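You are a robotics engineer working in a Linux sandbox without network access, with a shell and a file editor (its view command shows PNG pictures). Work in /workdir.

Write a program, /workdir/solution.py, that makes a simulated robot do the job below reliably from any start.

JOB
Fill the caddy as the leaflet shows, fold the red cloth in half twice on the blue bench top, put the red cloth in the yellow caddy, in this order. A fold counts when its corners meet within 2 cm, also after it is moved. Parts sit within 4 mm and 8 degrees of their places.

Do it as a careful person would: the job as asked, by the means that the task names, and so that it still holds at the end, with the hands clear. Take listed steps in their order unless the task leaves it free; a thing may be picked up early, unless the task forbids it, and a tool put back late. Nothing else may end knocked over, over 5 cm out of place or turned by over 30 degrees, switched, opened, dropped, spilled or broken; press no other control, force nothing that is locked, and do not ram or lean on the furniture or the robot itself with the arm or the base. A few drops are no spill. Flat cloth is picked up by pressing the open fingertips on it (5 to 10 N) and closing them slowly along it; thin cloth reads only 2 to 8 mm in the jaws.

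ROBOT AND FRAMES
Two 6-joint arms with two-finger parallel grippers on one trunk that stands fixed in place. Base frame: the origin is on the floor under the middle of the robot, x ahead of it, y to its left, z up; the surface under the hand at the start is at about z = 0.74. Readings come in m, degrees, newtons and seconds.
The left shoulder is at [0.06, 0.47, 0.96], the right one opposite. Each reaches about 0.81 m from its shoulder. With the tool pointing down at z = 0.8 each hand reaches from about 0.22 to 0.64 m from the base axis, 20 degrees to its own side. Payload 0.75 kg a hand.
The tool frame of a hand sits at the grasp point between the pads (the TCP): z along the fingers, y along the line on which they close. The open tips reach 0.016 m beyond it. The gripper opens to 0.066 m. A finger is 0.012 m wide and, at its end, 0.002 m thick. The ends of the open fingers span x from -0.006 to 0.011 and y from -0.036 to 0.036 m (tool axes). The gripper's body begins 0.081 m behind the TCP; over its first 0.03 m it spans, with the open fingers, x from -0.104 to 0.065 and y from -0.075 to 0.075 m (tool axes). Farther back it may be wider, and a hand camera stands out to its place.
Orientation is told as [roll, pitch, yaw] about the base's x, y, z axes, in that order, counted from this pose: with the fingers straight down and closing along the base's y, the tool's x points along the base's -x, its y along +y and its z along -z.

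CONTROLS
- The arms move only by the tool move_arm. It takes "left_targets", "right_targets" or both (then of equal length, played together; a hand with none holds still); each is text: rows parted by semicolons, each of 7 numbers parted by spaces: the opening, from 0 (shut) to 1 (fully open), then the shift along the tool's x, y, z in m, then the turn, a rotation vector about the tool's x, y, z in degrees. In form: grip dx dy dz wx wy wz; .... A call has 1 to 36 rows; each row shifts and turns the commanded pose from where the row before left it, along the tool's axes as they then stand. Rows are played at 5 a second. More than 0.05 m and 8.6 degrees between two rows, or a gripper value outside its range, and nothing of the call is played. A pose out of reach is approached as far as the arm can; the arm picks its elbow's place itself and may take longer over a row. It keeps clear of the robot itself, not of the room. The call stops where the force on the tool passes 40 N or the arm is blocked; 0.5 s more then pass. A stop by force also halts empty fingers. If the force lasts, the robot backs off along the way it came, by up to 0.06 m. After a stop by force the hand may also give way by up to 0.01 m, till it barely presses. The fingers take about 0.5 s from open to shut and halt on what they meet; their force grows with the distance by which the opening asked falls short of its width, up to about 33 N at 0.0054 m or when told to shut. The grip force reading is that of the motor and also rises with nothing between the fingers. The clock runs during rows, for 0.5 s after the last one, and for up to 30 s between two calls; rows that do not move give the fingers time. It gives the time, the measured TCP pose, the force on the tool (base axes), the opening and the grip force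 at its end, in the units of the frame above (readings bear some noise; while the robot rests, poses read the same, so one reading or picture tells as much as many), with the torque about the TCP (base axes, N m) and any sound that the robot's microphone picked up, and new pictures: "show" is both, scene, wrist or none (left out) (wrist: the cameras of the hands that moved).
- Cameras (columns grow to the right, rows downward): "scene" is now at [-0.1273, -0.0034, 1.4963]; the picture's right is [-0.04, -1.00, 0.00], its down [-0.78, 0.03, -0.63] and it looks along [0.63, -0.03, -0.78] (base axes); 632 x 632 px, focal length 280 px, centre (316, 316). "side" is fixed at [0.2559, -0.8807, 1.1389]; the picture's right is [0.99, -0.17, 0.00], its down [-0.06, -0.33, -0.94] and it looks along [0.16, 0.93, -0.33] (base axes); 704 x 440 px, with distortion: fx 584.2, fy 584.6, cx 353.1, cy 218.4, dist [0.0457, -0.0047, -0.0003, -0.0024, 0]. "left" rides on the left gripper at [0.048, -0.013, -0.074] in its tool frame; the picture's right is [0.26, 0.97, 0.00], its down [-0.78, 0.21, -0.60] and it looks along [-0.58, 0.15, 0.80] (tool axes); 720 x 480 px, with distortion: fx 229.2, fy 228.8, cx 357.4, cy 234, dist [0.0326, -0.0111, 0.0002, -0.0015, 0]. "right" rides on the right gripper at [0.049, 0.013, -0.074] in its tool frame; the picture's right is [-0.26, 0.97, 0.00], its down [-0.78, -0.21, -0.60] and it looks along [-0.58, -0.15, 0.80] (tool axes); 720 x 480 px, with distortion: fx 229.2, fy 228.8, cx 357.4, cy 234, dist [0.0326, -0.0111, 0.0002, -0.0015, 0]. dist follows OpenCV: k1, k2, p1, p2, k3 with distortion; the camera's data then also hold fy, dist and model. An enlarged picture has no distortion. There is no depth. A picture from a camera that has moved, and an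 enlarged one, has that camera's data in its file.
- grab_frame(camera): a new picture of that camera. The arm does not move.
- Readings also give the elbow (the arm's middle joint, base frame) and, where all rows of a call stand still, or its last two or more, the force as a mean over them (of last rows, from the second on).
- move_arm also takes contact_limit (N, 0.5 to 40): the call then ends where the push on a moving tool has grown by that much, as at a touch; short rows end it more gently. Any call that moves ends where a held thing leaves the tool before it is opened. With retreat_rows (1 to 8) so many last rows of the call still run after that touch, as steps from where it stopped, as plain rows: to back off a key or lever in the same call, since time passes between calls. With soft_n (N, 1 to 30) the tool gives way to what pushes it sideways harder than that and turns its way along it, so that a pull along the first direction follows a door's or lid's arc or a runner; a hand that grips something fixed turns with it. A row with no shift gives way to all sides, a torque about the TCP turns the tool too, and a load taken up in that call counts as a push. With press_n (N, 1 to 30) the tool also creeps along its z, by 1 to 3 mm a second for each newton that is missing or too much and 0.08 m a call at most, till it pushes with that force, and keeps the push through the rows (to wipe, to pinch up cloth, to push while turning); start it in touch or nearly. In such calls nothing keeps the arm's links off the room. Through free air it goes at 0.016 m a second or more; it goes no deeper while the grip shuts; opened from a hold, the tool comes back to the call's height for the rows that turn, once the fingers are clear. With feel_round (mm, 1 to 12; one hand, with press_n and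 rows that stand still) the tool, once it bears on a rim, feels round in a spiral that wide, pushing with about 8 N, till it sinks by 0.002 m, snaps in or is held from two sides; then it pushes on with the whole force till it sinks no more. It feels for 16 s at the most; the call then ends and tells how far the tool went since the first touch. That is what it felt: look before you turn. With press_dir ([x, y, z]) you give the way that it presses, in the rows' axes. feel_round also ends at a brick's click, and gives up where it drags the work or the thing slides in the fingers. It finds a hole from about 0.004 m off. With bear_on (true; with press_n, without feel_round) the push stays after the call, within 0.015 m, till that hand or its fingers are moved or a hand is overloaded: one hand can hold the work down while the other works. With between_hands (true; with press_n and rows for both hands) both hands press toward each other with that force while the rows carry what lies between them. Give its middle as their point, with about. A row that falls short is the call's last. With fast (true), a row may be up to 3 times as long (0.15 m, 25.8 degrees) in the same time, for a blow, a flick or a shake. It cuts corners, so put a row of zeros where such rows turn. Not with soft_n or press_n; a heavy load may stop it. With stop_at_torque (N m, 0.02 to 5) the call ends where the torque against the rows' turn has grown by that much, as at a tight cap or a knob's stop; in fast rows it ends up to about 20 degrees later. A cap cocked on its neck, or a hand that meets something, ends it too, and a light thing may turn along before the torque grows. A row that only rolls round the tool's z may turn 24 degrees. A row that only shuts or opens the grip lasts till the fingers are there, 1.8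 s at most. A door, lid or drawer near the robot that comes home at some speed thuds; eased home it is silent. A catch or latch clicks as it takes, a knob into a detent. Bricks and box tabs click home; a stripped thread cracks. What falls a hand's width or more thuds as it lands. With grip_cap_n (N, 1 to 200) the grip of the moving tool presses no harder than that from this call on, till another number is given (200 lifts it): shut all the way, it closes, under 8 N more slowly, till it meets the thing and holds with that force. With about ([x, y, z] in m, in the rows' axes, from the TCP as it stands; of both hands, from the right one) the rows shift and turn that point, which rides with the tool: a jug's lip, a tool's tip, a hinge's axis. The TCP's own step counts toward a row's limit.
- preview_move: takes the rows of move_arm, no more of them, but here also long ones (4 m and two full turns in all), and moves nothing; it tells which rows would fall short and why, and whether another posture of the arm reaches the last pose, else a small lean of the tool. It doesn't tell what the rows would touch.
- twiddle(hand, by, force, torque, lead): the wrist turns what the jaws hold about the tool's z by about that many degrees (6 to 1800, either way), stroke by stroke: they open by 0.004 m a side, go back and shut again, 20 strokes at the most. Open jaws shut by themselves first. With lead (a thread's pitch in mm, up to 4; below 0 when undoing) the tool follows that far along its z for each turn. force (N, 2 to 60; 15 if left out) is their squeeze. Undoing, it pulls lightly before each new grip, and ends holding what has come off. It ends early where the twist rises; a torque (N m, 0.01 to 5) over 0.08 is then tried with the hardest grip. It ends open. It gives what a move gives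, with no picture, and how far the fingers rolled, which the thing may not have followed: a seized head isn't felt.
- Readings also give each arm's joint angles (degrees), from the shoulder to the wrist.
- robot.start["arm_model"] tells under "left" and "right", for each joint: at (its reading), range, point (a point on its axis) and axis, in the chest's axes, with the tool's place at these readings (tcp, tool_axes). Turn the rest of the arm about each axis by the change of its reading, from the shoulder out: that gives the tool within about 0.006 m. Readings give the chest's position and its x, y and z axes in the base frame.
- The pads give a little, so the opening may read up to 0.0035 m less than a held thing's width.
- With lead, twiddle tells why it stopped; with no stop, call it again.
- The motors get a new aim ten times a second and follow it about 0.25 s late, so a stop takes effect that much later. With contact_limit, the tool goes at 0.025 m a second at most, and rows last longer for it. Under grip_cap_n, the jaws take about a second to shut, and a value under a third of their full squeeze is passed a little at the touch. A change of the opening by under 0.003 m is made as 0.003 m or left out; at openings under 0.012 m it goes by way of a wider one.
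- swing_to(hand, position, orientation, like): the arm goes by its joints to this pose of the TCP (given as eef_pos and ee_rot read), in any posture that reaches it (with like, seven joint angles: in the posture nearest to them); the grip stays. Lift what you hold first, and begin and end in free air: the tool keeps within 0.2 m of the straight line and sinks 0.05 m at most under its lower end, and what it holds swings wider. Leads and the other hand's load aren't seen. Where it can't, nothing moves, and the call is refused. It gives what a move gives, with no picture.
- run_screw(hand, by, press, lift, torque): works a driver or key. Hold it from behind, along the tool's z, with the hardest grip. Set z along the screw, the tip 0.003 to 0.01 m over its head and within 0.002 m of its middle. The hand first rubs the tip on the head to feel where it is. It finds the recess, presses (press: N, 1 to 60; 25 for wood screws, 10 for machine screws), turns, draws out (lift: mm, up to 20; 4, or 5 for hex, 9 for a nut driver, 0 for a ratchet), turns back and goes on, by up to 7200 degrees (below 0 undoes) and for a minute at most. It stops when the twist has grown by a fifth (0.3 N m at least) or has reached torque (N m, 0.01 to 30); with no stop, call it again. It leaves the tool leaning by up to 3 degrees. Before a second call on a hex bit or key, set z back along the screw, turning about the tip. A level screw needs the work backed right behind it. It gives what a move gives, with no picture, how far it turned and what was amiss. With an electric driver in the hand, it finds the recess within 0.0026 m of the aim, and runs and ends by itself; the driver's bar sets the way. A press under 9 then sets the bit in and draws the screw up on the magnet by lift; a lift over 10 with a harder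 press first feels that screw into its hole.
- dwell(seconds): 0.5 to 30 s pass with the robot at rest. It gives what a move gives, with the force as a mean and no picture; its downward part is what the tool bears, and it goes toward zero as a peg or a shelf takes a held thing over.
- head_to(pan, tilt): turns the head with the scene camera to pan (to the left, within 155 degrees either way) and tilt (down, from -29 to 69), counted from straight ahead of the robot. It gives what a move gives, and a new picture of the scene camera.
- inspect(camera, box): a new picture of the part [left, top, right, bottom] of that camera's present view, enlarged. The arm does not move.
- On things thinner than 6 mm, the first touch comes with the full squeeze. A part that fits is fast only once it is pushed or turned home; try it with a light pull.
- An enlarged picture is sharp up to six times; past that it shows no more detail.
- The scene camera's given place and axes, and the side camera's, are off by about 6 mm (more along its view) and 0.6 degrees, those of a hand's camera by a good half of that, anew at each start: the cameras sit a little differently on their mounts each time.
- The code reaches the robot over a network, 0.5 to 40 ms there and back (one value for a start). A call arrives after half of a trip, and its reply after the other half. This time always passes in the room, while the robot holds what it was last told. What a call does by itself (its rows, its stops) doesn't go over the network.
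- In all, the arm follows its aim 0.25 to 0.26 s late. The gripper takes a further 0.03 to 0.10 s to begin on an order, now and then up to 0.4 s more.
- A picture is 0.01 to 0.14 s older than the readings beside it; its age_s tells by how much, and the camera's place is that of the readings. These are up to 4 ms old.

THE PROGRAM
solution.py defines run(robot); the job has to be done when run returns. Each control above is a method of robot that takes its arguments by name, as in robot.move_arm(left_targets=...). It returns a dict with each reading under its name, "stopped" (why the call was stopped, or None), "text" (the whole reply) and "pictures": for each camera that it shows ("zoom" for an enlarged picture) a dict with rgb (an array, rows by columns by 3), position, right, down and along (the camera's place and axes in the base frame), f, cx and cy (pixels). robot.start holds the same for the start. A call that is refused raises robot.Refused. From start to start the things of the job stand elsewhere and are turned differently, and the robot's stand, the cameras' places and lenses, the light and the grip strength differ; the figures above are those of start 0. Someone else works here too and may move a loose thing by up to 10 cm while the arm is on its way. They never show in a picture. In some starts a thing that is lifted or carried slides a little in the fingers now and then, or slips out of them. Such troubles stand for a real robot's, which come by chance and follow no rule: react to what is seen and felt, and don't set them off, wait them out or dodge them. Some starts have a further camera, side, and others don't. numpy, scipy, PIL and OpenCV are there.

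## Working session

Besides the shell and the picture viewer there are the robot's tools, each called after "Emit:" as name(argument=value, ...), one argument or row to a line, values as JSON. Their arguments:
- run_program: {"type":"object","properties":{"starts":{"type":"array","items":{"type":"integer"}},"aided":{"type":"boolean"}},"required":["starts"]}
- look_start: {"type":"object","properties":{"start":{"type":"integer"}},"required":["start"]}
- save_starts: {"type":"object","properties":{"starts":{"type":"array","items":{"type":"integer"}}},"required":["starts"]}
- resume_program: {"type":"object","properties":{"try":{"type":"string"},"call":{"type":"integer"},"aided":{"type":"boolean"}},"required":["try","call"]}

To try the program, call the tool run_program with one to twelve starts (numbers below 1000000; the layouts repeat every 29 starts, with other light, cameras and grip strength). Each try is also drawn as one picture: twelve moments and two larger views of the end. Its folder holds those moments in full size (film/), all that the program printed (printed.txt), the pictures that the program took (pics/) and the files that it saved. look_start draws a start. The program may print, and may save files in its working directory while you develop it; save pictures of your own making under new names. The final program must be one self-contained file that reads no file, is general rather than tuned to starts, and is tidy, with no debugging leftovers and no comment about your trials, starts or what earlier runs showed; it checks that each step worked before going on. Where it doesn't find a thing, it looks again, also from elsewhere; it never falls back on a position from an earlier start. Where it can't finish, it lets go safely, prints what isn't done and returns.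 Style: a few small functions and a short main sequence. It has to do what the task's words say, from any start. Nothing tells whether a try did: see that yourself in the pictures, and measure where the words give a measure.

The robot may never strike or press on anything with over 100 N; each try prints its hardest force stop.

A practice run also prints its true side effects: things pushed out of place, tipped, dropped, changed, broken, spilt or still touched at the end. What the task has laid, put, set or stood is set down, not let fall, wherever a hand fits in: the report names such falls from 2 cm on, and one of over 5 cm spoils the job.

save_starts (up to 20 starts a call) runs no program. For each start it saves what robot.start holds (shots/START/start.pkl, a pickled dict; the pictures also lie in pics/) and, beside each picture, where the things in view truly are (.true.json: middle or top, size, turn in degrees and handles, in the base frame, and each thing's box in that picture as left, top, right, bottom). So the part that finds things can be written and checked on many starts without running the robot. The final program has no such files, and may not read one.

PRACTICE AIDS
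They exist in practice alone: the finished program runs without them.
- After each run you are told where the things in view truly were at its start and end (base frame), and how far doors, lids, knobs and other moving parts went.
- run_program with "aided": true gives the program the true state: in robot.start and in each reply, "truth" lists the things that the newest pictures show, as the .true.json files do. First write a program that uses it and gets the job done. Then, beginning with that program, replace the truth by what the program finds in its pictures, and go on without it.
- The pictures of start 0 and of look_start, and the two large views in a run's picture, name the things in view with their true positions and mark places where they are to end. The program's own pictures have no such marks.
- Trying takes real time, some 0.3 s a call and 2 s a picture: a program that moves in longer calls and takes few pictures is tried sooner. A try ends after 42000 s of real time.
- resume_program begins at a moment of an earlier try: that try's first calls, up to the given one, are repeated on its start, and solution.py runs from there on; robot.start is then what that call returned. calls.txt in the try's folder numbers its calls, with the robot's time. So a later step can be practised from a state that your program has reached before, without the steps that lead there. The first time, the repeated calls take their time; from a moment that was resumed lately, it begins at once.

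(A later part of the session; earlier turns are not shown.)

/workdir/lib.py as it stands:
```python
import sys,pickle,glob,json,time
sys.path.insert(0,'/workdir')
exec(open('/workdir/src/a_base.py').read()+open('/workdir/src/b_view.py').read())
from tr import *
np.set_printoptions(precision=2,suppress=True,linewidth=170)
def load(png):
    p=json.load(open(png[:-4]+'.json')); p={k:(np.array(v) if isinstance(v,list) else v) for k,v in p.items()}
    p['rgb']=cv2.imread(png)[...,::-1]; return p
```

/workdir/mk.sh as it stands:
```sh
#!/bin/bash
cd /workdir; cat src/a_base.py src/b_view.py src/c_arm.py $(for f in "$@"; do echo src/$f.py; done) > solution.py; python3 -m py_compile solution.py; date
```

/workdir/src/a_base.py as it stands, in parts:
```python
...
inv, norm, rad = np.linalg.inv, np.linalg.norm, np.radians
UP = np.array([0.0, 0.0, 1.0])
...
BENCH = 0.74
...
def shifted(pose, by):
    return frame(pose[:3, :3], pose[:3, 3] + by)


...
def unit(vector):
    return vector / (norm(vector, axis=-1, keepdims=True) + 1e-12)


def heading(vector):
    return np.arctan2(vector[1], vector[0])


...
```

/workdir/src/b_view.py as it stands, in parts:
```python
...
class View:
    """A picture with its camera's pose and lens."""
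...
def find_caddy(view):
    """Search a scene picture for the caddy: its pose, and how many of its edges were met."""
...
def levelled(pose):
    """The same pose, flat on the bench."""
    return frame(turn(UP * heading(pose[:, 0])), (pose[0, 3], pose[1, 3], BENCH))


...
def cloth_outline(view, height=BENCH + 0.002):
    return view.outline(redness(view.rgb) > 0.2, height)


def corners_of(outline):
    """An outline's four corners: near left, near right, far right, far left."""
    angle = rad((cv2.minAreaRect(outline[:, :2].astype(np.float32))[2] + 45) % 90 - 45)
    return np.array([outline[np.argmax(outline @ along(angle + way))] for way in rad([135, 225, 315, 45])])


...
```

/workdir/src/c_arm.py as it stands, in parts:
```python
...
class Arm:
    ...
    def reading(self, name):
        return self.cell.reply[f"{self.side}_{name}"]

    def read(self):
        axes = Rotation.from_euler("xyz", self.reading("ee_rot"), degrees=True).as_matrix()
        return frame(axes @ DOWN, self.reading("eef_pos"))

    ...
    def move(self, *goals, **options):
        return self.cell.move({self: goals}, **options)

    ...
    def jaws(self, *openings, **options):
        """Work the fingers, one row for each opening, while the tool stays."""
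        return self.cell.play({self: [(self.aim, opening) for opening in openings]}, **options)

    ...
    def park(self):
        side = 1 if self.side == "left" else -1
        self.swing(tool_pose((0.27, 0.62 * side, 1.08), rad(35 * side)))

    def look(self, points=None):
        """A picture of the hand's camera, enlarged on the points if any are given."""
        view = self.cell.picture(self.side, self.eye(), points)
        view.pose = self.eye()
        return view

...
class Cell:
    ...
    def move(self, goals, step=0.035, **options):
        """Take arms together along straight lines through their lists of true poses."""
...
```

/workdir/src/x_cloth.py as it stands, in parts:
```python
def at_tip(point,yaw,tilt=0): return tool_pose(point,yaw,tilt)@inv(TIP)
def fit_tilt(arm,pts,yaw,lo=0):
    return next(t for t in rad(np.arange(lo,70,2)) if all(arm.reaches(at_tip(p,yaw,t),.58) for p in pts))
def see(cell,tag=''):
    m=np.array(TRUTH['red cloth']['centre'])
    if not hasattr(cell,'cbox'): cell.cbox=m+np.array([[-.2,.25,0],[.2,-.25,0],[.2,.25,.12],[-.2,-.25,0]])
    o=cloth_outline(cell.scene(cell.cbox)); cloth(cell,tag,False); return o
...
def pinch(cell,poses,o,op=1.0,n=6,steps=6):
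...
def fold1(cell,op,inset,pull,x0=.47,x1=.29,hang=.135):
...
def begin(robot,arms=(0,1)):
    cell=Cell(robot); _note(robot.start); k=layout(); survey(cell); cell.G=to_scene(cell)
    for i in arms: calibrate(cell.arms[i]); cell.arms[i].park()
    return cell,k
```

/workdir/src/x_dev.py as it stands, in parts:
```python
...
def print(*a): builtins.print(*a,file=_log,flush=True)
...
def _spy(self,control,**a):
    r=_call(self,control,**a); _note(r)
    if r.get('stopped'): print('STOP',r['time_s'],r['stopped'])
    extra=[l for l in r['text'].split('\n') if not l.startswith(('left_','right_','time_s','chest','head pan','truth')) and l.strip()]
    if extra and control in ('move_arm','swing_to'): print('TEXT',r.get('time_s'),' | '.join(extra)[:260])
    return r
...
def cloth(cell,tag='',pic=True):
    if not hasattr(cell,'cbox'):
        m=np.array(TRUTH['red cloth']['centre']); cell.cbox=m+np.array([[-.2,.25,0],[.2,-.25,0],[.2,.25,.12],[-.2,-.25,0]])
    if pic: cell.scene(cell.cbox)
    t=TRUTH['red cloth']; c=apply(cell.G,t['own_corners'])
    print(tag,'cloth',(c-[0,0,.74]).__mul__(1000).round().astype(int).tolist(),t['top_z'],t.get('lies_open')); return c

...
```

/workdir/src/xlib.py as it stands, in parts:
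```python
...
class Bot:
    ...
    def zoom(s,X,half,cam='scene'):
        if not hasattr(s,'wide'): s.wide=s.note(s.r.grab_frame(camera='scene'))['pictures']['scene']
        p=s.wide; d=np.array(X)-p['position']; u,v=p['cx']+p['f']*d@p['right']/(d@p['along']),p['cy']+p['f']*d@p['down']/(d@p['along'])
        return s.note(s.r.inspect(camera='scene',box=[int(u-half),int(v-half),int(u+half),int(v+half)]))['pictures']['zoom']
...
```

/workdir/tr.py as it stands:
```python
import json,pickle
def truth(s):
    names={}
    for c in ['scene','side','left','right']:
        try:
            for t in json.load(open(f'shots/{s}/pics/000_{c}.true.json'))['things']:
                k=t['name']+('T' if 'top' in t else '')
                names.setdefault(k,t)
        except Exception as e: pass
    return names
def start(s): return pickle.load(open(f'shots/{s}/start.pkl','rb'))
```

```bash
cd /workdir && tail -n 32 runs/011_*/log.txt | cut -c1-200
```

```text
==> runs/011_start12/log.txt <==
TEXT 69.2 left joints allow a turn about the tool's z of: [210.0, -130.0]
TEXT 70.6 left joints allow a turn about the tool's z of: [210.0, -130.0]
TEXT 71.4 left joints allow a turn about the tool's z of: [210.0, -130.0]
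TEXT 72.7 left joints allow a turn about the tool's z of: [210.0, -130.0]
TEXT 74.1 left joints allow a turn about the tool's z of: [210.0, -130.0]
press l t 74.1 [0.405 0.23  0.758] [-0.1 -0.1 -0.3 -0.1 -0.1  0.2] F [2.7, -0.1, 21.9] gap 0.0659 0.1
TEXT 82.0 left joints allow a turn about the tool's z of: [210.0, -130.0]
shut l t 82.0 [0.403 0.227 0.757] [-2.1 -2.8 -0.6 -0.3 -0.   0.1] F [3.6, -4.4, 20.6] gap 0.0026 9.4
TEXT 82.8 left joints allow a turn about the tool's z of: [210.0, -130.0]
TEXT 84.1 left joints allow a turn about the tool's z of: [210.0, -130.0]
lifted cloth [[419, 310, 1], [437, -63, 1], [439, -76, 2], [418, 237, 77]] 0.834 0.52
0.0026
TEXT 85.5 left joints allow a turn about the tool's z of: [220.0, -130.0]
TEXT 86.9 left joints allow a turn about the tool's z of: [220.0, -130.0]
TEXT 88.2 left joints allow a turn about the tool's z of: [210.0, -130.0]
TEXT 93.9 right joints allow a turn about the tool's z of: [260.0, -80.0]
TEXT 94.7 right joints allow a turn about the tool's z of: [260.0, -80.0]
TEXT 96.0 right joints allow a turn about the tool's z of: [260.0, -80.0]
TEXT 96.8 right joints allow a turn about the tool's z of: [260.0, -80.0]
TEXT 98.1 right joints allow a turn about the tool's z of: [260.0, -80.0]
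TEXT 99.5 right joints allow a turn about the tool's z of: [260.0, -80.0]
press r t 99.5 [ 0.405 -0.096  0.758] [-0.4 -1.5 -0.4  0.2 -0.1 -0.4] F [3.6, 4.2, 18.7] gap 0.0651 0.0
TEXT 102.2 right joints allow a turn about the tool's z of: [260.0, -80.0]
shut r t 102.2 [ 0.406 -0.097  0.758] [ 0.4 -1.6 -0.2  0.1 -0.3 -0.5] F [-1.5, -1.1, 16.7] gap 0.0 19.1
TEXT 103.1 right joints allow a turn about the tool's z of: [260.0, -80.0]
TEXT 104.4 right joints allow a turn about the tool's z of: [260.0, -80.0]
lifted cloth [[435, 284, 1], [413, -91, 1], [414, -104, 1], [438, 233, 2]] 0.76 0.53
0.0
TEXT 105.7 right joints allow a turn about the tool's z of: [260.0, -80.0]
TEXT 107.0 right joints allow a turn about the tool's z of: [260.0, -80.0]
TEXT 108.4 right joints allow a turn about the tool's z of: [260.0, -80.0]
 cloth [[435, 284, 1], [413, -91, 1], [414, -104, 1], [438, 233, 2]] 0.76 0.53

==> runs/011_start16/log.txt <==
TEXT 70.4 left joints allow a turn about the tool's z of: [200.0, -140.0]
TEXT 71.7 left joints allow a turn about the tool's z of: [200.0, -140.0]
TEXT 72.9 left joints allow a turn about the tool's z of: [200.0, -140.0]
TEXT 74.2 left joints allow a turn about the tool's z of: [200.0, -140.0]
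press l t 74.2 [0.411 0.26  0.758] [ 1.3 -2.  -0.3 -0.3 -0.2  0.3] F [0.5, 0.1, 15.9] gap 0.0655 0.0
TEXT 76.6 left joints allow a turn about the tool's z of: [200.0, -140.0]
shut l t 76.6 [0.411 0.258 0.758] [ 1.2 -3.6 -0.2 -0.6 -0.3  0.4] F [2.0, -2.3, 15.9] gap 0.0123 26.8
TEXT 77.3 left joints allow a turn about the tool's z of: [200.0, -140.0]
TEXT 78.5 left joints allow a turn about the tool's z of: [200.0, -140.0]
lifted cloth [[442, 327, 1], [424, -37, 1], [425, -49, 2], [430, 268, 56]] 0.824 0.51
0.0112
TEXT 79.7 left joints allow a turn about the tool's z of: [200.0, -140.0]
TEXT 86.3 left joints allow a turn about the tool's z of: [200.0, -140.0]
TEXT 87.5 left joints allow a turn about the tool's z of: [200.0, -140.0]
TEXT 93.7 right joints allow a turn about the tool's z of: [250.0, -90.0]
TEXT 94.5 right joints allow a turn about the tool's z of: [250.0, -90.0]
TEXT 95.8 right joints allow a turn about the tool's z of: [250.0, -90.0]
TEXT 96.6 right joints allow a turn about the tool's z of: [250.0, -90.0]
TEXT 98.0 right joints allow a turn about the tool's z of: [250.0, -90.0]
TEXT 99.3 right joints allow a turn about the tool's z of: [250.0, -90.0]
press r t 99.3 [ 0.394 -0.062  0.757] [ 1.   0.1 -0.8  0.2 -0.7  0.3] F [1.7, 1.9, 18.2] gap 0.0661 0.4
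TEXT 106.1 right joints allow a turn about the tool's z of: [250.0, -90.0]
shut r t 106.1 [ 0.394 -0.063  0.758] [ 0.8 -0.4 -0.3  0.2 -0.8  0.5] F [3.6, 3.1, 17.0] gap 0.0032 3.2
TEXT 107.3 right joints allow a turn about the tool's z of: [250.0, -90.0]
STOP 109.0 stopped in row 3 (right hand): the held thing left the tool; the commanded pose is now the measured one
TEXT 109.0 right joints allow a turn about the tool's z of: [250.0, -90.0] | stopped in row 3 (right hand): the held thing left the tool; the commanded pose is now the measured one
lifted cloth [[453, 315, 1], [400, -61, 1], [399, -74, 1], [448, 254, 1]] 0.773 0.53
0.0
TEXT 110.2 right joints allow a turn about the tool's z of: [250.0, -90.0]
TEXT 112.8 right joints allow a turn about the tool's z of: [250.0, -90.0]
TEXT 114.2 right joints allow a turn about the tool's z of: [250.0, -90.0]
 cloth [[453, 315, 1], [415, -53, 1], [419, -61, 2], [448, 255, 1]] 0.773 0.52

==> runs/011_start19/log.txt <==
press l t 70.4 [0.392 0.265 0.758] [-0.6  1.2 -0.3  0.   0.2 -0.3] F [0.6, -1.1, 19.2] gap 0.0653 0.1
TEXT 78.3 left joints allow a turn about the tool's z of: [250.0, -90.0]
shut l t 78.3 [0.393 0.265 0.758] [-0.4  0.8 -0.3 -0.2  0.4  0.3] F [-1.6, 0.2, 16.8] gap 0.0029 6.2
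TEXT 79.1 left joints allow a turn about the tool's z of: [250.0, -90.0]
TEXT 80.4 left joints allow a turn about the tool's z of: [250.0, -90.0]
lifted cloth [[396, 306, 1], [444, -63, 1], [446, -73, 2], [405, 277, 75]] 0.815 0.51
0.0023
TEXT 81.6 left joints allow a turn about the tool's z of: [250.0, -90.0]
TEXT 83.6 left joints allow a turn about the tool's z of: [250.0, -90.0]
TEXT 84.7 left joints allow a turn about the tool's z of: [250.0, -90.0]
TEXT 90.2 right joints allow a turn about the tool's z of: [220.0, -120.0]
TEXT 91.0 right joints allow a turn about the tool's z of: [220.0, -120.0]
TEXT 92.3 right joints allow a turn about the tool's z of: [220.0, -120.0]
TEXT 93.7 right joints allow a turn about the tool's z of: [220.0, -120.0]
TEXT 95.0 right joints allow a turn about the tool's z of: [220.0, -120.0]
TEXT 95.8 right joints allow a turn about the tool's z of: [220.0, -120.0]
TEXT 96.5 right joints allow a turn about the tool's z of: [220.0, -120.0]
TEXT 97.3 right joints allow a turn about the tool's z of: [220.0, -120.0]
TEXT 98.0 right joints allow a turn about the tool's z of: [220.0, -120.0]
TEXT 99.3 right joints allow a turn about the tool's z of: [220.0, -120.0]
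TEXT 100.7 right joints allow a turn about the tool's z of: [220.0, -120.0]
press r t 100.7 [ 0.413 -0.088  0.757] [ 3.3  0.5 -0.5  0.2 -0.5 -0.6] F [5.4, 5.2, 15.5] gap 0.0655 0.2
TEXT 102.8 right joints allow a turn about the tool's z of: [220.0, -120.0]
shut r t 102.8 [ 0.409 -0.088  0.757] [-0.8 -0.1 -0.8 -0.5 -0.1 -0. ] F [-2.0, -1.2, 19.1] gap 0.0 20.8
TEXT 103.7 right joints allow a turn about the tool's z of: [220.0, -120.0]
TEXT 105.0 right joints allow a turn about the tool's z of: [220.0, -120.0]
lifted cloth [[396, 307, 1], [444, -63, 1], [446, -73, 2], [407, 289, 2]] 0.758 0.53
0.0
TEXT 106.2 right joints allow a turn about the tool's z of: [220.0, -120.0]
TEXT 107.6 right joints allow a turn about the tool's z of: [220.0, -120.0]
TEXT 108.9 right joints allow a turn about the tool's z of: [220.0, -120.0]
 cloth [[396, 307, 1], [444, -63, 1], [446, -73, 2], [407, 289, 2]] 0.758 0.53

==> runs/011_start22/log.txt <==
TEXT 82.5 left joints allow a turn about the tool's z of: [250.0, -90.0]
lifted cloth [[397, 310, 59], [459, -36, 1], [466, -42, 3], [389, 295, 77]] 0.822 0.47
0.0028
TEXT 83.7 left joints allow a turn about the tool's z of: [250.0, -90.0]
TEXT 85.4 left joints allow a turn about the tool's z of: [250.0, -90.0]
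TEXT 86.5 left joints allow a turn about the tool's z of: [250.0, -90.0]
TEXT 92.1 right joints allow a turn about the tool's z of: [220.0, -120.0]
TEXT 92.8 right joints allow a turn about the tool's z of: [220.0, -120.0]
TEXT 94.2 right joints allow a turn about the tool's z of: [220.0, -120.0]
TEXT 94.9 right joints allow a turn about the tool's z of: [220.0, -120.0]
TEXT 96.3 right joints allow a turn about the tool's z of: [220.0, -120.0]
TEXT 97.6 right joints allow a turn about the tool's z of: [220.0, -120.0]
TEXT 98.3 right joints allow a turn about the tool's z of: [220.0, -120.0]
TEXT 99.1 right joints allow a turn about the tool's z of: [220.0, -120.0]
TEXT 100.4 right joints allow a turn about the tool's z of: [220.0, -120.0]
TEXT 101.8 right joints allow a turn about the tool's z of: [220.0, -120.0]
TEXT 102.5 right joints allow a turn about the tool's z of: [220.0, -120.0]
TEXT 103.3 right joints allow a turn about the tool's z of: [220.0, -120.0]
TEXT 104.0 right joints allow a turn about the tool's z of: [220.0, -120.0]
TEXT 105.3 right joints allow a turn about the tool's z of: [220.0, -120.0]
TEXT 106.7 right joints allow a turn about the tool's z of: [220.0, -120.0]
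press r t 106.7 [ 0.431 -0.06   0.757] [ 1.4 -0.4 -0.7  0.2 -0.5 -0.1] F [2.8, 6.0, 12.3] gap 0.0656 0.1
TEXT 109.6 right joints allow a turn about the tool's z of: [220.0, -120.0]
shut r t 109.6 [ 0.43  -0.061  0.757] [ 0.6 -1.5 -0.9 -0.1 -0.5 -0.1] F [4.9, 6.8, 14.8] gap 0.0 21.9
TEXT 110.4 right joints allow a turn about the tool's z of: [220.0, -120.0]
TEXT 111.7 right joints allow a turn about the tool's z of: [220.0, -120.0]
lifted cloth [[368, 328, 1], [459, -37, 1], [466, -42, 3], [376, 318, 2]] 0.772 0.5
0.0
TEXT 112.9 right joints allow a turn about the tool's z of: [220.0, -120.0]
TEXT 114.6 right joints allow a turn about the tool's z of: [220.0, -120.0]
TEXT 116.0 right joints allow a turn about the tool's z of: [220.0, -120.0]
 cloth [[368, 328, 1], [459, -37, 1], [466, -42, 3], [376, 318, 2]] 0.772 0.5
```

```bash
cd /workdir && sed -i "s/'head pan','truth'))/'head pan','truth','left joints','right joints','stopped'))/" src/x_dev.py && for s in 12 16 19 22; do echo == $s; grep -v "joints allow a turn about the tool's z of: \[[-0-9., ]*\]$" runs/011_start$s/log.txt | sed -n '2,/^fold1/p' | grep -v ^press | cut -c1-190; done; grep -h "^shut\|^lifted" runs/011_start22/log.txt | sed -n 3p; python3 - <<'E'
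import glob,cv2,numpy as np
rows=[]
for s in (12,16,19,22):
    z=sorted(glob.glob(f'runs/011_start{s}/pics/*zoom.png'))[-3:-1]; h=sorted(glob.glob(f'runs/011_start{s}/pics/*left.png'))[-1:]
    rows.append(np.vstack([cv2.resize(cv2.imread(f)[100:520],(400,266),interpolation=cv2.INTER_AREA) for f in z]+[cv2.resize(cv2.imread(h[0]),(400,266),interpolation=cv2.INTER_AREA)]))
cv2.imwrite('v/a.png',np.hstack(rows))
E
```

```text
== 12
sight left 116 170 [-2.   1.2  1.3 -0.3  0.4 -0.3]
sight right 102 170 [-1.2  1.6 -3.8 -0.4 -0.  -0. ]
shut l t 50.0 [0.416 0.245 0.757] [ 1.4  0.1 -0.4 -0.2  0.  -0.2] F [-1.3, 0.1, 17.0] gap 0.0037 6.9
shut r t 50.0 [ 0.416 -0.092  0.757] [-3.4 -1.1  0.2 -0.2 -0.3  0.5] F [4.9, 5.5, 19.2] gap 0.0063 6.8
up cloth [[468, 275, 41], [471, -105, 39], [478, -117, 42], [478, 261, 38]] 0.927 0.08
[0.003, 0.0026] 0.005091408677775189
TEXT 59.9 left hand out of reach, approached as far as the arm can: row 1 (row 1: the arm would meet the robot's body; short by 0.019 m and 1.0 degrees) | left joints allow a turn about the 
fold1 cloth [[418, 277, 1], [424, -105, 1], [426, -115, 2], [427, 265, 2]] 0.759 0.53
== 16
sight left 122 171 [-0.8 -1.8 -0.9  0.1  0.  -0. ]
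sight right 108 171 [-3.   0.4 -0.1 -0.1  0.   0. ]
shut l t 48.1 [0.386 0.279 0.757] [-1.  -0.9 -0.  -0.4 -0.3 -0.2] F [1.2, 0.0, 17.0] gap 0.0066 2.9
shut r t 48.1 [ 0.372 -0.052  0.758] [ 0.3  3.2  0.3  0.4 -0.5 -0.4] F [2.5, 2.8, 14.9] gap 0.0024 28.1
up cloth [[473, 304, 46], [452, -77, 33], [470, -87, 41], [483, 283, 41]] 0.928 0.12
[0.0024, 0.0024] 0.0010614628849095475
fold1 cloth [[422, 307, 1], [408, -75, 1], [410, -85, 2], [430, 294, 2]] 0.758 0.54
== 19
sight left 108 171 [-1.2  0.9 -0.1  0.5 -0.1  0.2]
sight right 113 171 [-3.1  1.9 -0.6 -0.1 -0.2  0.1]
shut l t 45.3 [0.407 0.253 0.757] [-0.2 -4.  -0.3 -0.  -0.1 -0.1] F [1.3, -2.4, 10.6] gap 0.0021 20.6
shut r t 45.3 [ 0.424 -0.094  0.757] [ 0.7  0.9 -0.   0.2 -0.1  0.3] F [1.5, 4.0, 12.8] gap 0.0026 28.1
up cloth [[468, 282, 51], [457, -99, 47], [478, -106, 46], [475, 268, 46]] 0.927 0.11
[0.0021, 0.0023] -0.0027092972249661007
TEXT 56.5 left hand out of reach, approached as far as the arm can: row 1 (row 1: the arm would meet the robot's body; short by 0.004 m and 0.0 degrees) | left joints allow a turn about the 
fold1 cloth [[407, 280, 1], [431, -99, 1], [431, -110, 2], [416, 269, 2]] 0.759 0.53
== 22
sight left 94 167 [ 1.3 -1.5 -2.5  0.4 -0.4 -0. ]
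sight right 100 167 [ 1.5 -0.5 -1.7  0.1  0.1 -0.2]
shut l t 54.5 [0.374 0.271 0.757] [-5.5 -0.4  0.2 -0.5 -0.1 -0.3] F [1.2, -2.7, 15.0] gap 0.0052 5.2
shut r t 54.5 [ 0.416 -0.045  0.756] [-2.6  0.8 -0.  -0.4 -0.8  1. ] F [-1.9, 0.5, 15.5] gap 0.0065 3.4
up cloth [[450, 315, 44], [496, -59, 42], [505, -67, 46], [457, 294, 41]] 0.93 0.11
[0.0024, 0.0021] 0.009947379919816868
TEXT 63.0 left hand out of reach, approached as far as the arm can: row 16 (row 16: the arm would meet the robot's body; short by 0.012 m and 1.0 degrees) | left joints allow a turn about th
TEXT 65.1 left hand out of reach, approached as far as the arm can: row 1 (row 1: the arm would meet the robot's body; short by 0.02 m and 2.0 degrees) | left joints allow a turn about the t
fold1 cloth [[398, 306, 1], [448, -73, 1], [453, -81, 2], [406, 295, 2]] 0.759 0.53
shut l t 80.4 [0.392 0.286 0.758] [ 6.4 -3.6 -0.1 -0.8 -0.4 -0.1] F [-4.2, 1.6, 16.4] gap 0.0028 29.8
```

View /workdir/v/a.png

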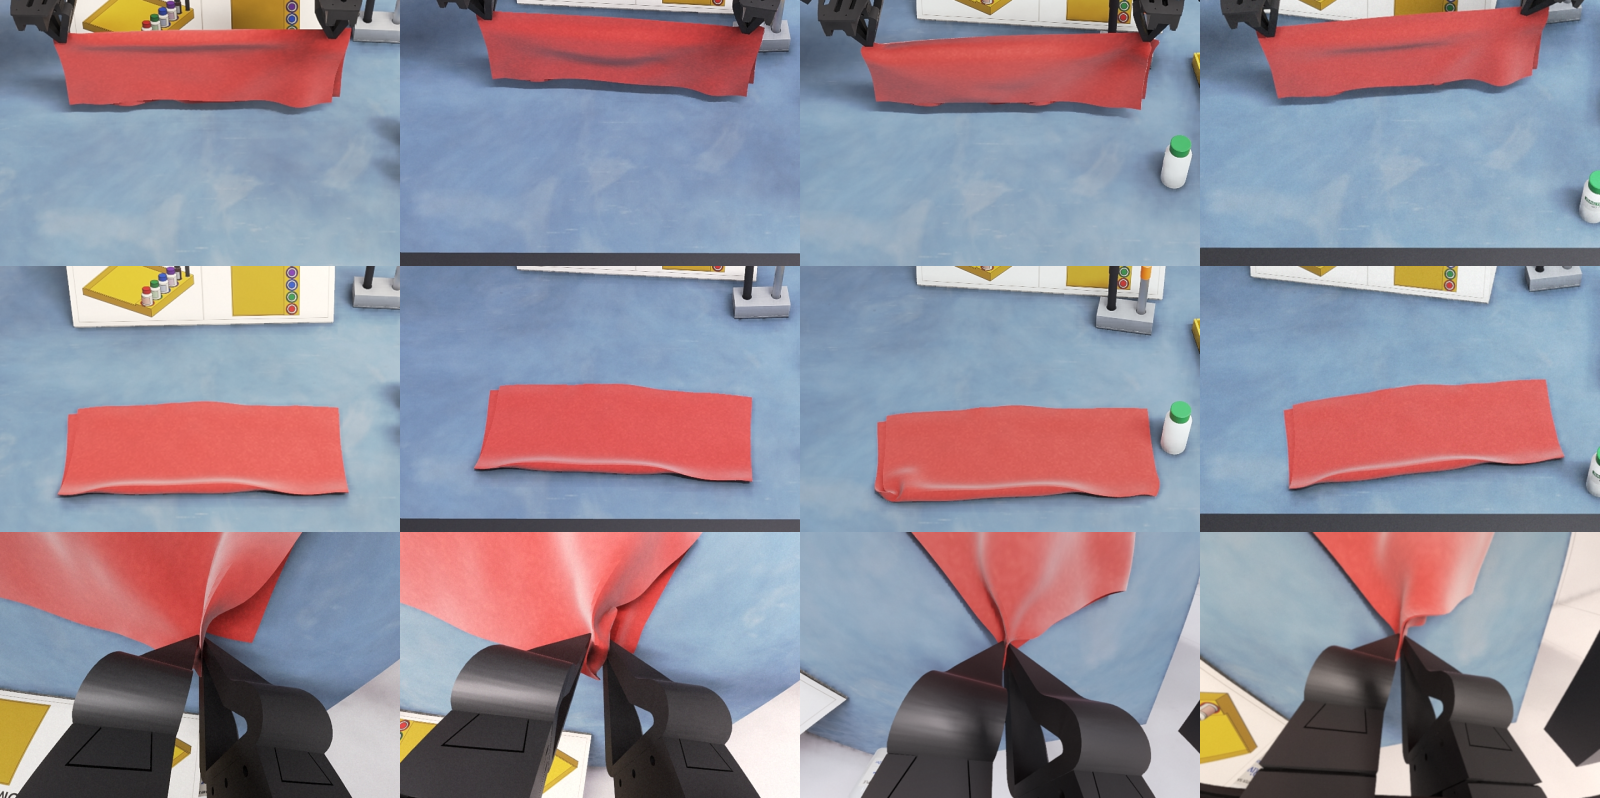

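```bash
cd /workdir && cat > /tmp/t5.py <<'E'
exec(open('/workdir/lib.py').read())
for s in (3,13,28):
    d=pickle.load(open(f'runs/004_start{s}/d.pkl','rb'))
    seen,met=find_caddy(View(d['caddy'])); E=levelled(seen)@inv(seen)
    v=View(d['cloth']); v.pose=E@v.told
    o=cloth_outline(v); c=corners_of(o)
    for name,a,b in (('near',0,1),('far',3,2),('left',0,3),('right',1,2)):
        u=unit(c[b]-c[a]); n=np.cross(UP,u); t=(o-c[a])@u/norm(c[b]-c[a]); h=(o-c[a])@n
        print(s,name,[int(round(1e3*np.median(h[(abs(t-q)<.02)&(abs(h)<.03)]))) for q in np.arange(.1,.95,.1)],end=' ')
    print()
E
python3 /tmp/t5.py
cat > src/e8.py <<'E'
def test(cell,a,g,yaw,op=1,n=8,h=.045,tag=''):
    P=at_tip(np.r_[g[:2],BENCH+.001],yaw,fit_tilt(a,[g],yaw)); pinch(cell,{a:P},None,op,n)
    a.move(shifted(P,UP*h),step=.02); a.look(); cloth(cell,tag+' lifted',h>.05); print(a.reading('finger_gap'))
    a.move(shifted(P,UP*.006),step=.02); a.jaws(.3,.6,op); a.move(shifted(P,UP*.1)); a.park()
@guarded
def run(robot):
    cell,k=begin(robot); L,R=cell.arms
    o=fold1(cell,.7,.02,.012,x0=.48,x1=.31)
    for a,var in zip((L,R,L),{16:'acf',12:'bdf',19:'eaf',22:'deg'}[k]):
        c=corners_of(o); Y=unit(c[3]-c[2]); X=np.cross(Y,UP); hx=heading(X)
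        q,W=(c[3],-Y) if a is L else (c[2],Y); D=unit(W-X)
        if var=='a': test(cell,a,q+W*(.023-.006)-X*.02,hx,.7,tag=var)
        if var=='b': test(cell,a,q+W*(.033-.006)-X*.02,hx,1,tag=var)
        if var=='c': test(cell,a,q+W*.05-X*.02,hx,1,22,tag=var)
        if var=='d': test(cell,a,q+D*(.033-.004),heading(D)+(np.pi/2 if a is L else -np.pi/2),1,tag=var)
        if var=='e': test(cell,a,q+D*.03,heading(D)+(np.pi if a is L else 0),1,tag=var)
        if var in 'fg':
            m=(c[2]+c[3])/2; near=o[(abs((o-m)@Y)<.01)&((o-m)@X>-.05)]; m=near.mean(0); op=1 if var=='g' else .7
            test(cell,a,m-X*(.033*op-.006),hx-np.pi/2,op,h=.09,tag=var)
        o=see(cell)
E
./mk.sh x_dev x_cloth e8
```

```text
3 near [-1, 3, 8, 8, 6, 6, 4, 0, -3] 3 far [4, 5, 7, 10, 11, 7, 4, 2, 3] 3 left [-2, -5, -5, -4, -4, -5, -6, -6, -3] 3 right [1, 1, -1, -4, -7, -5, -3, -1, 0] 
13 near [-1, 3, 9, 8, 6, 6, 5, 0, -3] 13 far [4, 5, 6, 10, 11, 6, 4, 1, 1] 13 left [-2, -4, -5, -4, -4, -5, -6, -6, -3] 13 right [0, 0, -3, -6, -8, -7, -5, -3, -2] 
28 near [-1, 3, 8, 9, 6, 6, 5, 0, -3] 28 far [5, 6, 7, 10, 12, 6, 4, 2, 2] 28 left [-2, -5, -6, -5, -5, -6, -7, -7, -3] 28 right [1, 1, -1, -5, -7, -6, -3, -2, -2] 
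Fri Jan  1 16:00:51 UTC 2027
```

Emit:
run_program(
  starts=[16,12,19,22],
  aided=true,
)

```text
start 16: the program ran to its end; ended at 146 s after 96 calls; force stops 1, the hardest at 40 N; side effects: none; picture: runs/012_start16/film.png
truly, at the start (base frame, m): red capped bottle middle [0.245, -0.377, 0.782], turned -179.0 degrees; green capped bottle middle [0.29, -0.186, 0.782], turned -55.0 degrees; blue capped bottle middle [0.268, -0.467, 0.782], turned 67.0 degrees; purple capped bottle middle [0.285, -0.256, 0.782], turned -70.0 degrees; small spirit bottle middle [0.296, -0.33, 0.785], turned 51.0 degrees; thermometer case middle [0.594, -0.124, 0.807], turned -88.0 degrees; black labelling marker middle [0.593, -0.076, 0.807], turned -88.0 degrees; red cloth middle [0.383, 0.118, 0.741], its own corners [[0.239, 0.324, 0.741], [0.221, -0.058, 0.742], [0.518, -0.081, 0.741], [0.537, 0.3, 0.741]], 100% lying open; blue bench top top [0.56, 0.005, 0.74], turned -90.0 degrees; yellow caddy top [0.521, -0.32, 0.745], turned -121.0 degrees; yellow caddy middle [0.507, -0.344, 0.757], turned -121.0 degrees; pen stand middle [0.593, -0.1, 0.755], turned -88.0 degrees; leaflet middle [0.765, 0.106, 0.873], turned -94.0 degrees
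truly, at the end (base frame, m): red capped bottle middle [0.245, -0.377, 0.782], turned -179.0 degrees; green capped bottle middle [0.29, -0.186, 0.782], turned -55.0 degrees; blue capped bottle middle [0.268, -0.467, 0.782], turned 67.0 degrees; purple capped bottle middle [0.285, -0.256, 0.782], turned -70.0 degrees; small spirit bottle middle [0.296, -0.33, 0.785], turned 51.0 degrees; thermometer case middle [0.594, -0.124, 0.807], turned -88.0 degrees; black labelling marker middle [0.593, -0.076, 0.807], turned -88.0 degrees; red cloth middle [0.397, 0.105, 0.745], its own corners [[0.466, 0.304, 0.741], [0.439, -0.073, 0.741], [0.474, -0.055, 0.741], [0.503, 0.194, 0.741]], 50% lying open; blue bench top top [0.56, 0.005, 0.74], turned -90.0 degrees; yellow caddy top [0.521, -0.32, 0.745], turned -121.0 degrees

start 12: the program ran to its end; ended at 130 s after 97 calls; force stops 0; side effects: none; picture: runs/012_start12/film.png
truly, at the start (base frame, m): red capped bottle middle [0.269, -0.446, 0.782], turned -63.0 degrees; green capped bottle middle [0.274, -0.356, 0.782], turned -107.0 degrees; blue capped bottle middle [0.263, -0.554, 0.782], turned -49.0 degrees; purple capped bottle middle [0.42, -0.227, 0.782], turned 9.0 degrees; small spirit bottle middle [0.35, -0.222, 0.785], turned 122.0 degrees; thermometer case middle [0.643, -0.229, 0.807], turned -94.0 degrees; black labelling marker middle [0.646, -0.181, 0.807], turned -94.0 degrees; red cloth middle [0.415, 0.072, 0.741], its own corners [[0.259, 0.269, 0.741], [0.263, -0.113, 0.742], [0.562, -0.119, 0.741], [0.558, 0.263, 0.741]], 100% lying open; blue bench top top [0.56, -0.095, 0.74], turned -90.0 degrees; yellow caddy top [0.467, -0.477, 0.745], turned 75.0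 degrees; yellow caddy middle [0.474, -0.45, 0.757], turned 75.0 degrees; leaflet middle [0.682, 0.089, 0.873], turned -89.0 degrees; pen stand middle [0.645, -0.205, 0.755], turned -94.0 degrees
truly, at the end (base frame, m): red capped bottle middle [0.269, -0.446, 0.782], turned -63.0 degrees; green capped bottle middle [0.274, -0.356, 0.782], turned -107.0 degrees; blue capped bottle middle [0.263, -0.554, 0.782], turned -49.0 degrees; purple capped bottle middle [0.42, -0.227, 0.782], turned 9.0 degrees; small spirit bottle middle [0.35, -0.222, 0.785], turned 122.0 degrees; thermometer case middle [0.643, -0.229, 0.807], turned -94.0 degrees; black labelling marker middle [0.646, -0.181, 0.807], turned -94.0 degrees; red cloth middle [0.41, 0.079, 0.743], its own corners [[0.461, 0.277, 0.741], [0.464, -0.079, 0.741], [0.471, -0.107, 0.741], [0.474, 0.264, 0.741]], 53% lying open; blue bench top top [0.56, -0.095, 0.74], turned -90.0 degrees; yellow caddy top [0.467, -0.477, 0.745], turned 75.0 degrees; yellow caddy middle [0.474, -0.45, 0.757], turned 75.0 degrees

start 19: the program ran to its end; ended at 125 s after 96 calls; force stops 0; side effects: none; picture: runs/012_start19/film.png
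truly, at the start (base frame, m): red capped bottle middle [0.289, -0.35, 0.782], turned 92.0 degrees; green capped bottle middle [0.371, -0.133, 0.782], turned 115.0 degrees; blue capped bottle middle [0.24, -0.276, 0.782], turned -91.0 degrees; purple capped bottle middle [0.265, -0.432, 0.782], turned -9.0 degrees; small spirit bottle middle [0.232, -0.227, 0.785], turned -100.0 degrees; thermometer case middle [0.604, -0.099, 0.807], turned -100.0 degrees; black labelling marker middle [0.612, -0.052, 0.807], turned -100.0 degrees; red cloth middle [0.418, 0.088, 0.741], its own corners [[0.254, 0.279, 0.741], [0.274, -0.103, 0.742], [0.573, -0.097, 0.741], [0.553, 0.285, 0.741]], 100% lying open; blue bench top top [0.56, 0.005, 0.74], turned -90.0 degrees; yellow caddy top [0.509, -0.32, 0.745], turned -172.0 degrees; yellow caddy middle [0.481, -0.324, 0.757], turned -172.0 degrees; pen stand middle [0.608, -0.076, 0.755], turned -100.0 degrees; leaflet middle [0.769, 0.062, 0.873], turned -94.0 degrees
truly, at the end (base frame, m): red capped bottle middle [0.289, -0.35, 0.782], turned 92.0 degrees; green capped bottle middle [0.371, -0.135, 0.782], turned 114.0 degrees; blue capped bottle middle [0.24, -0.276, 0.782], turned -91.0 degrees; purple capped bottle middle [0.265, -0.432, 0.782], turned -9.0 degrees; small spirit bottle middle [0.232, -0.227, 0.785], turned -100.0 degrees; thermometer case middle [0.604, -0.099, 0.807], turned -100.0 degrees; black labelling marker middle [0.612, -0.052, 0.807], turned -100.0 degrees; red cloth middle [0.405, 0.088, 0.745], its own corners [[0.439, 0.285, 0.742], [0.478, -0.089, 0.741], [0.518, -0.016, 0.748], [0.481, 0.223, 0.741]], 51% lying open; blue bench top top [0.56, 0.005, 0.74], turned -90.0 degrees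; yellow caddy top [0.509, -0.32, 0.745], turned -172.0 degrees

start 22: the program ran to its end; ended at 91 s after 73 calls; force stops 0; side effects: none; picture: runs/012_start22/film.png
truly, at the start (base frame, m): red capped bottle middle [0.297, -0.306, 0.782], turned -107.0 degrees; green capped bottle middle [0.274, -0.135, 0.782], turned -90.0 degrees; blue capped bottle middle [0.319, -0.209, 0.782], turned -173.0 degrees; purple capped bottle middle [0.34, -0.522, 0.782], turned 178.0 degrees; small spirit bottle middle [0.29, -0.4, 0.785], turned 161.0 degrees; thermometer case middle [0.663, -0.127, 0.807], turned -81.0 degrees; black labelling marker middle [0.655, -0.08, 0.807], turned -81.0 degrees; red cloth middle [0.388, 0.114, 0.741], its own corners [[0.209, 0.29, 0.741], [0.261, -0.089, 0.742], [0.558, -0.057, 0.741], [0.506, 0.321, 0.741]], 100% lying open; blue bench top top [0.56, 0.005, 0.74], turned -90.0 degrees; yellow caddy top [0.554, -0.321, 0.745], turned 172.0 degrees; yellow caddy middle [0.526, -0.317, 0.757], turned 172.0 degrees; pen stand middle [0.659, -0.104, 0.755], turned -81.0 degrees; leaflet middle [0.727, 0.201, 0.873], turned -99.0 degrees
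truly, at the end (base frame, m): red capped bottle middle [0.297, -0.306, 0.782], turned -107.0 degrees; green capped bottle middle [0.275, -0.137, 0.782], turned -83.0 degrees; blue capped bottle middle [0.319, -0.209, 0.782], turned -173.0 degrees; purple capped bottle middle [0.34, -0.522, 0.782], turned 178.0 degrees; small spirit bottle middle [0.29, -0.4, 0.785], turned 161.0 degrees; thermometer case middle [0.663, -0.127, 0.807], turned -81.0 degrees; black labelling marker middle [0.655, -0.08, 0.807], turned -81.0 degrees; red cloth middle [0.369, 0.138, 0.743], its own corners [[0.383, 0.321, 0.741], [0.448, -0.035, 0.741], [0.448, -0.047, 0.742], [0.402, 0.315, 0.741]], 52% lying open; blue bench top top [0.56, 0.005, 0.74], turned -90.0 degrees; yellow caddy top [0.554, -0.321, 0.745], turned 172.0 degrees
```

```bash
cd /workdir && for s in 12 16 19 22; do echo == $s; sed -n '/^fold1/,$p' runs/012_start$s/log.txt | grep -v ^press | cut -c1-150 | sed 's/^shut.*F/shut F/'; done;  python3 - <<'E'
import glob,cv2,numpy as np
rows=[]
for s in (12,16,19,22):
    h=sorted(glob.glob(f'runs/012_start{s}/pics/*left.png')+glob.glob(f'runs/012_start{s}/pics/*right.png'))[-3:]; z=sorted(glob.glob(f'runs/012_start{s}/pics/*zoom.png'))[-2]
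    rows.append(np.vstack([cv2.resize(cv2.imread(f)[40:360,140:620],(360,240),interpolation=cv2.INTER_AREA) for f in h]+[cv2.resize(cv2.imread(z)[100:520],(360,240),interpolation=cv2.INTER_AREA)]))
cv2.imwrite('v/a.png',np.hstack(rows))
E
```

```text
== 12
fold1 cloth [[439, 277, 1], [447, -105, 1], [448, -113, 2], [446, 266, 2]] 0.759 0.53
shut F [1.0, -1.2, 19.6] gap 0.0115 24.0
b lifted cloth [[443, 294, 1], [457, -73, 1], [456, -86, 2], [435, 261, 74]] 0.814 0.52
0.0107
 cloth [[442, 297, 1], [457, -73, 1], [456, -86, 2], [447, 294, 3]] 0.759 0.53
shut F [2.7, 6.9, 21.6] gap 0.0089 15.4
d lifted cloth [[443, 276, 1], [446, -60, 40], [441, -65, 73], [452, 268, 2]] 0.813 0.47
0.0022
 cloth [[443, 276, 1], [459, -77, 1], [455, -103, 5], [452, 268, 2]] 0.758 0.51
shut F [4.3, -7.7, 20.6] gap 0.0033 7.4
STOP 123.1 stopped in row 4 (left hand): the held thing left the tool; the commanded pose is now the measured one
f lifted cloth [[449, 278, 1], [460, -75, 1], [467, -103, 1], [460, 267, 1]] 0.759 0.52
0.0004
 cloth [[469, 280, 1], [472, -76, 1], [478, -104, 1], [482, 267, 1]] 0.759 0.53
== 16
fold1 cloth [[440, 304, 1], [432, -78, 1], [434, -88, 2], [447, 293, 2]] 0.759 0.53
shut F [-3.6, -0.6, 15.8] gap 0.0066 8.3
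a lifted cloth [[444, 324, 1], [440, -52, 1], [442, -64, 2], [443, 295, 66]] 0.806 0.53
0.0014
 cloth [[444, 325, 1], [440, -52, 1], [442, -64, 2], [450, 314, 2]] 0.758 0.53
STOP 101.8 stopped in row 4 (right hand): the force on the tool passed its limit at 40 N (the readings are from after the stop); the commanded pose is
TEXT 101.8 stops so far: 1, the hardest at 40 N
TEXT 110.0 stops so far: 1, the hardest at 40 N
shut F [9.9, 13.6, 1.4] gap 0.0119 26.2
TEXT 110.9 stops so far: 1, the hardest at 40 N
TEXT 112.1 stops so far: 1, the hardest at 40 N
c lifted cloth [[454, 295, 1], [434, -75, 1], [427, -27, 18], [470, 268, 1]] 0.796 0.52
0.0119
TEXT 113.1 stops so far: 1, the hardest at 40 N
TEXT 115.0 stops so far: 1, the hardest at 40 N
TEXT 116.4 stops so far: 1, the hardest at 40 N
TEXT 118.8 stops so far: 1, the hardest at 40 N
 cloth [[454, 295, 1], [434, -79, 1], [445, -41, 8], [470, 268, 1]] 0.774 0.53
TEXT 121.2 stops so far: 1, the hardest at 40 N
TEXT 122.6 stops so far: 1, the hardest at 40 N
TEXT 123.6 stops so far: 1, the hardest at 40 N
TEXT 124.9 stops so far: 1, the hardest at 40 N
TEXT 126.3 stops so far: 1, the hardest at 40 N
TEXT 127.6 stops so far: 1, the hardest at 40 N
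TEXT 132.0 stops so far: 1, the hardest at 40 N
shut F [3.5, -5.7, 22.8] gap 0.0021 27.7
TEXT 132.8 stops so far: 1, the hardest at 40 N
TEXT 134.4 stops so far: 1, the hardest at 40 N
f lifted cloth [[463, 295, 1], [439, -82, 1], [474, -65, 1], [503, 188, 1]] 0.846 0.47
0.0021
TEXT 136.1 stops so far: 1, the hardest at 40 N
TEXT 142.4 stops so far: 1, the hardest at 40 N
TEXT 143.8 stops so far: 1, the hardest at 40 N
TEXT 146.1 stops so far: 1, the hardest at 40 N
 cloth [[465, 295, 1], [439, -82, 1], [474, -64, 1], [502, 186, 1]] 0.773 0.5
== 19
fold1 cloth [[426, 282, 1], [451, -100, 1], [451, -110, 2], [434, 270, 2]] 0.759 0.53
shut F [3.2, -2.6, 19.2] gap 0.0031 28.5
e lifted cloth [[414, 289, 52], [460, -71, 1], [464, -76, 3], [423, 281, 50]] 0.803 0.47
0.0029
 cloth [[410, 301, 5], [460, -71, 1], [464, -76, 3], [420, 293, 5]] 0.759 0.51
STOP 97.1 stopped in row 4 (right hand): the held thing left the tool; the commanded pose is now the measured one
shut F [-5.4, -7.3, 1.8] gap 0.0164 0.0
a lifted cloth [[422, 277, 1], [469, -96, 1], [462, -54, 82], [431, 269, 4]] 0.84 0.48
0.0023
 cloth [[422, 278, 1], [470, -95, 1], [444, -84, 19], [431, 269, 4]] 0.767 0.51
shut F [-2.5, -0.6, 18.7] gap 0.0023 27.5
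f lifted cloth [[441, 277, 1], [477, -101, 1], [519, -28, 9], [485, 211, 1]] 0.847 0.47
0.0023
 cloth [[442, 276, 2], [478, -99, 1], [518, -26, 8], [484, 213, 1]] 0.773 0.51
== 22
fold1 cloth [[407, 316, 1], [463, -59, 1], [465, -68, 2], [421, 305, 1]] 0.758 0.53
shut F [-4.3, -2.8, 21.6] gap 0.0042 8.9
d lifted cloth [[394, 295, 42], [461, -36, 1], [461, -47, 2], [407, 284, 43]] 0.806 0.49
0.0032
 cloth [[397, 321, 1], [461, -35, 1], [461, -47, 2], [416, 315, 1]] 0.762 0.52
Traceback (most recent call last):
  File "solution.py", line 585, in run
    try: f(robot)
         ~^^^^^^^
  File "solution.py", line 649, in run
    if var=='e': test(cell,a,q+D*.03,heading(D)+(np.pi if a is L else 0),1,tag=var)
                 ~~~~^^^^^^^^^^^^^^^^^^^^^^^^^^^^^^^^^^^^^^^^^^^^^^^^^^^^^^^^^^^^^^
  File "solution.py", line 635, in test
    P=at_tip(np.r_[g[:2],BENCH+.001],yaw,fit_tilt(a,[g],yaw)); pinch(cell,{a:P},None,op,n)
                                         ~~~~~~~~^^^^^^^^^^^
  File "solution.py", line 591, in fit_tilt
    return next(t for t in rad(np.arange(lo,70,2)) if all(arm.reaches(at_tip(p,yaw,t),.58) for p in pts))
StopIteration
```

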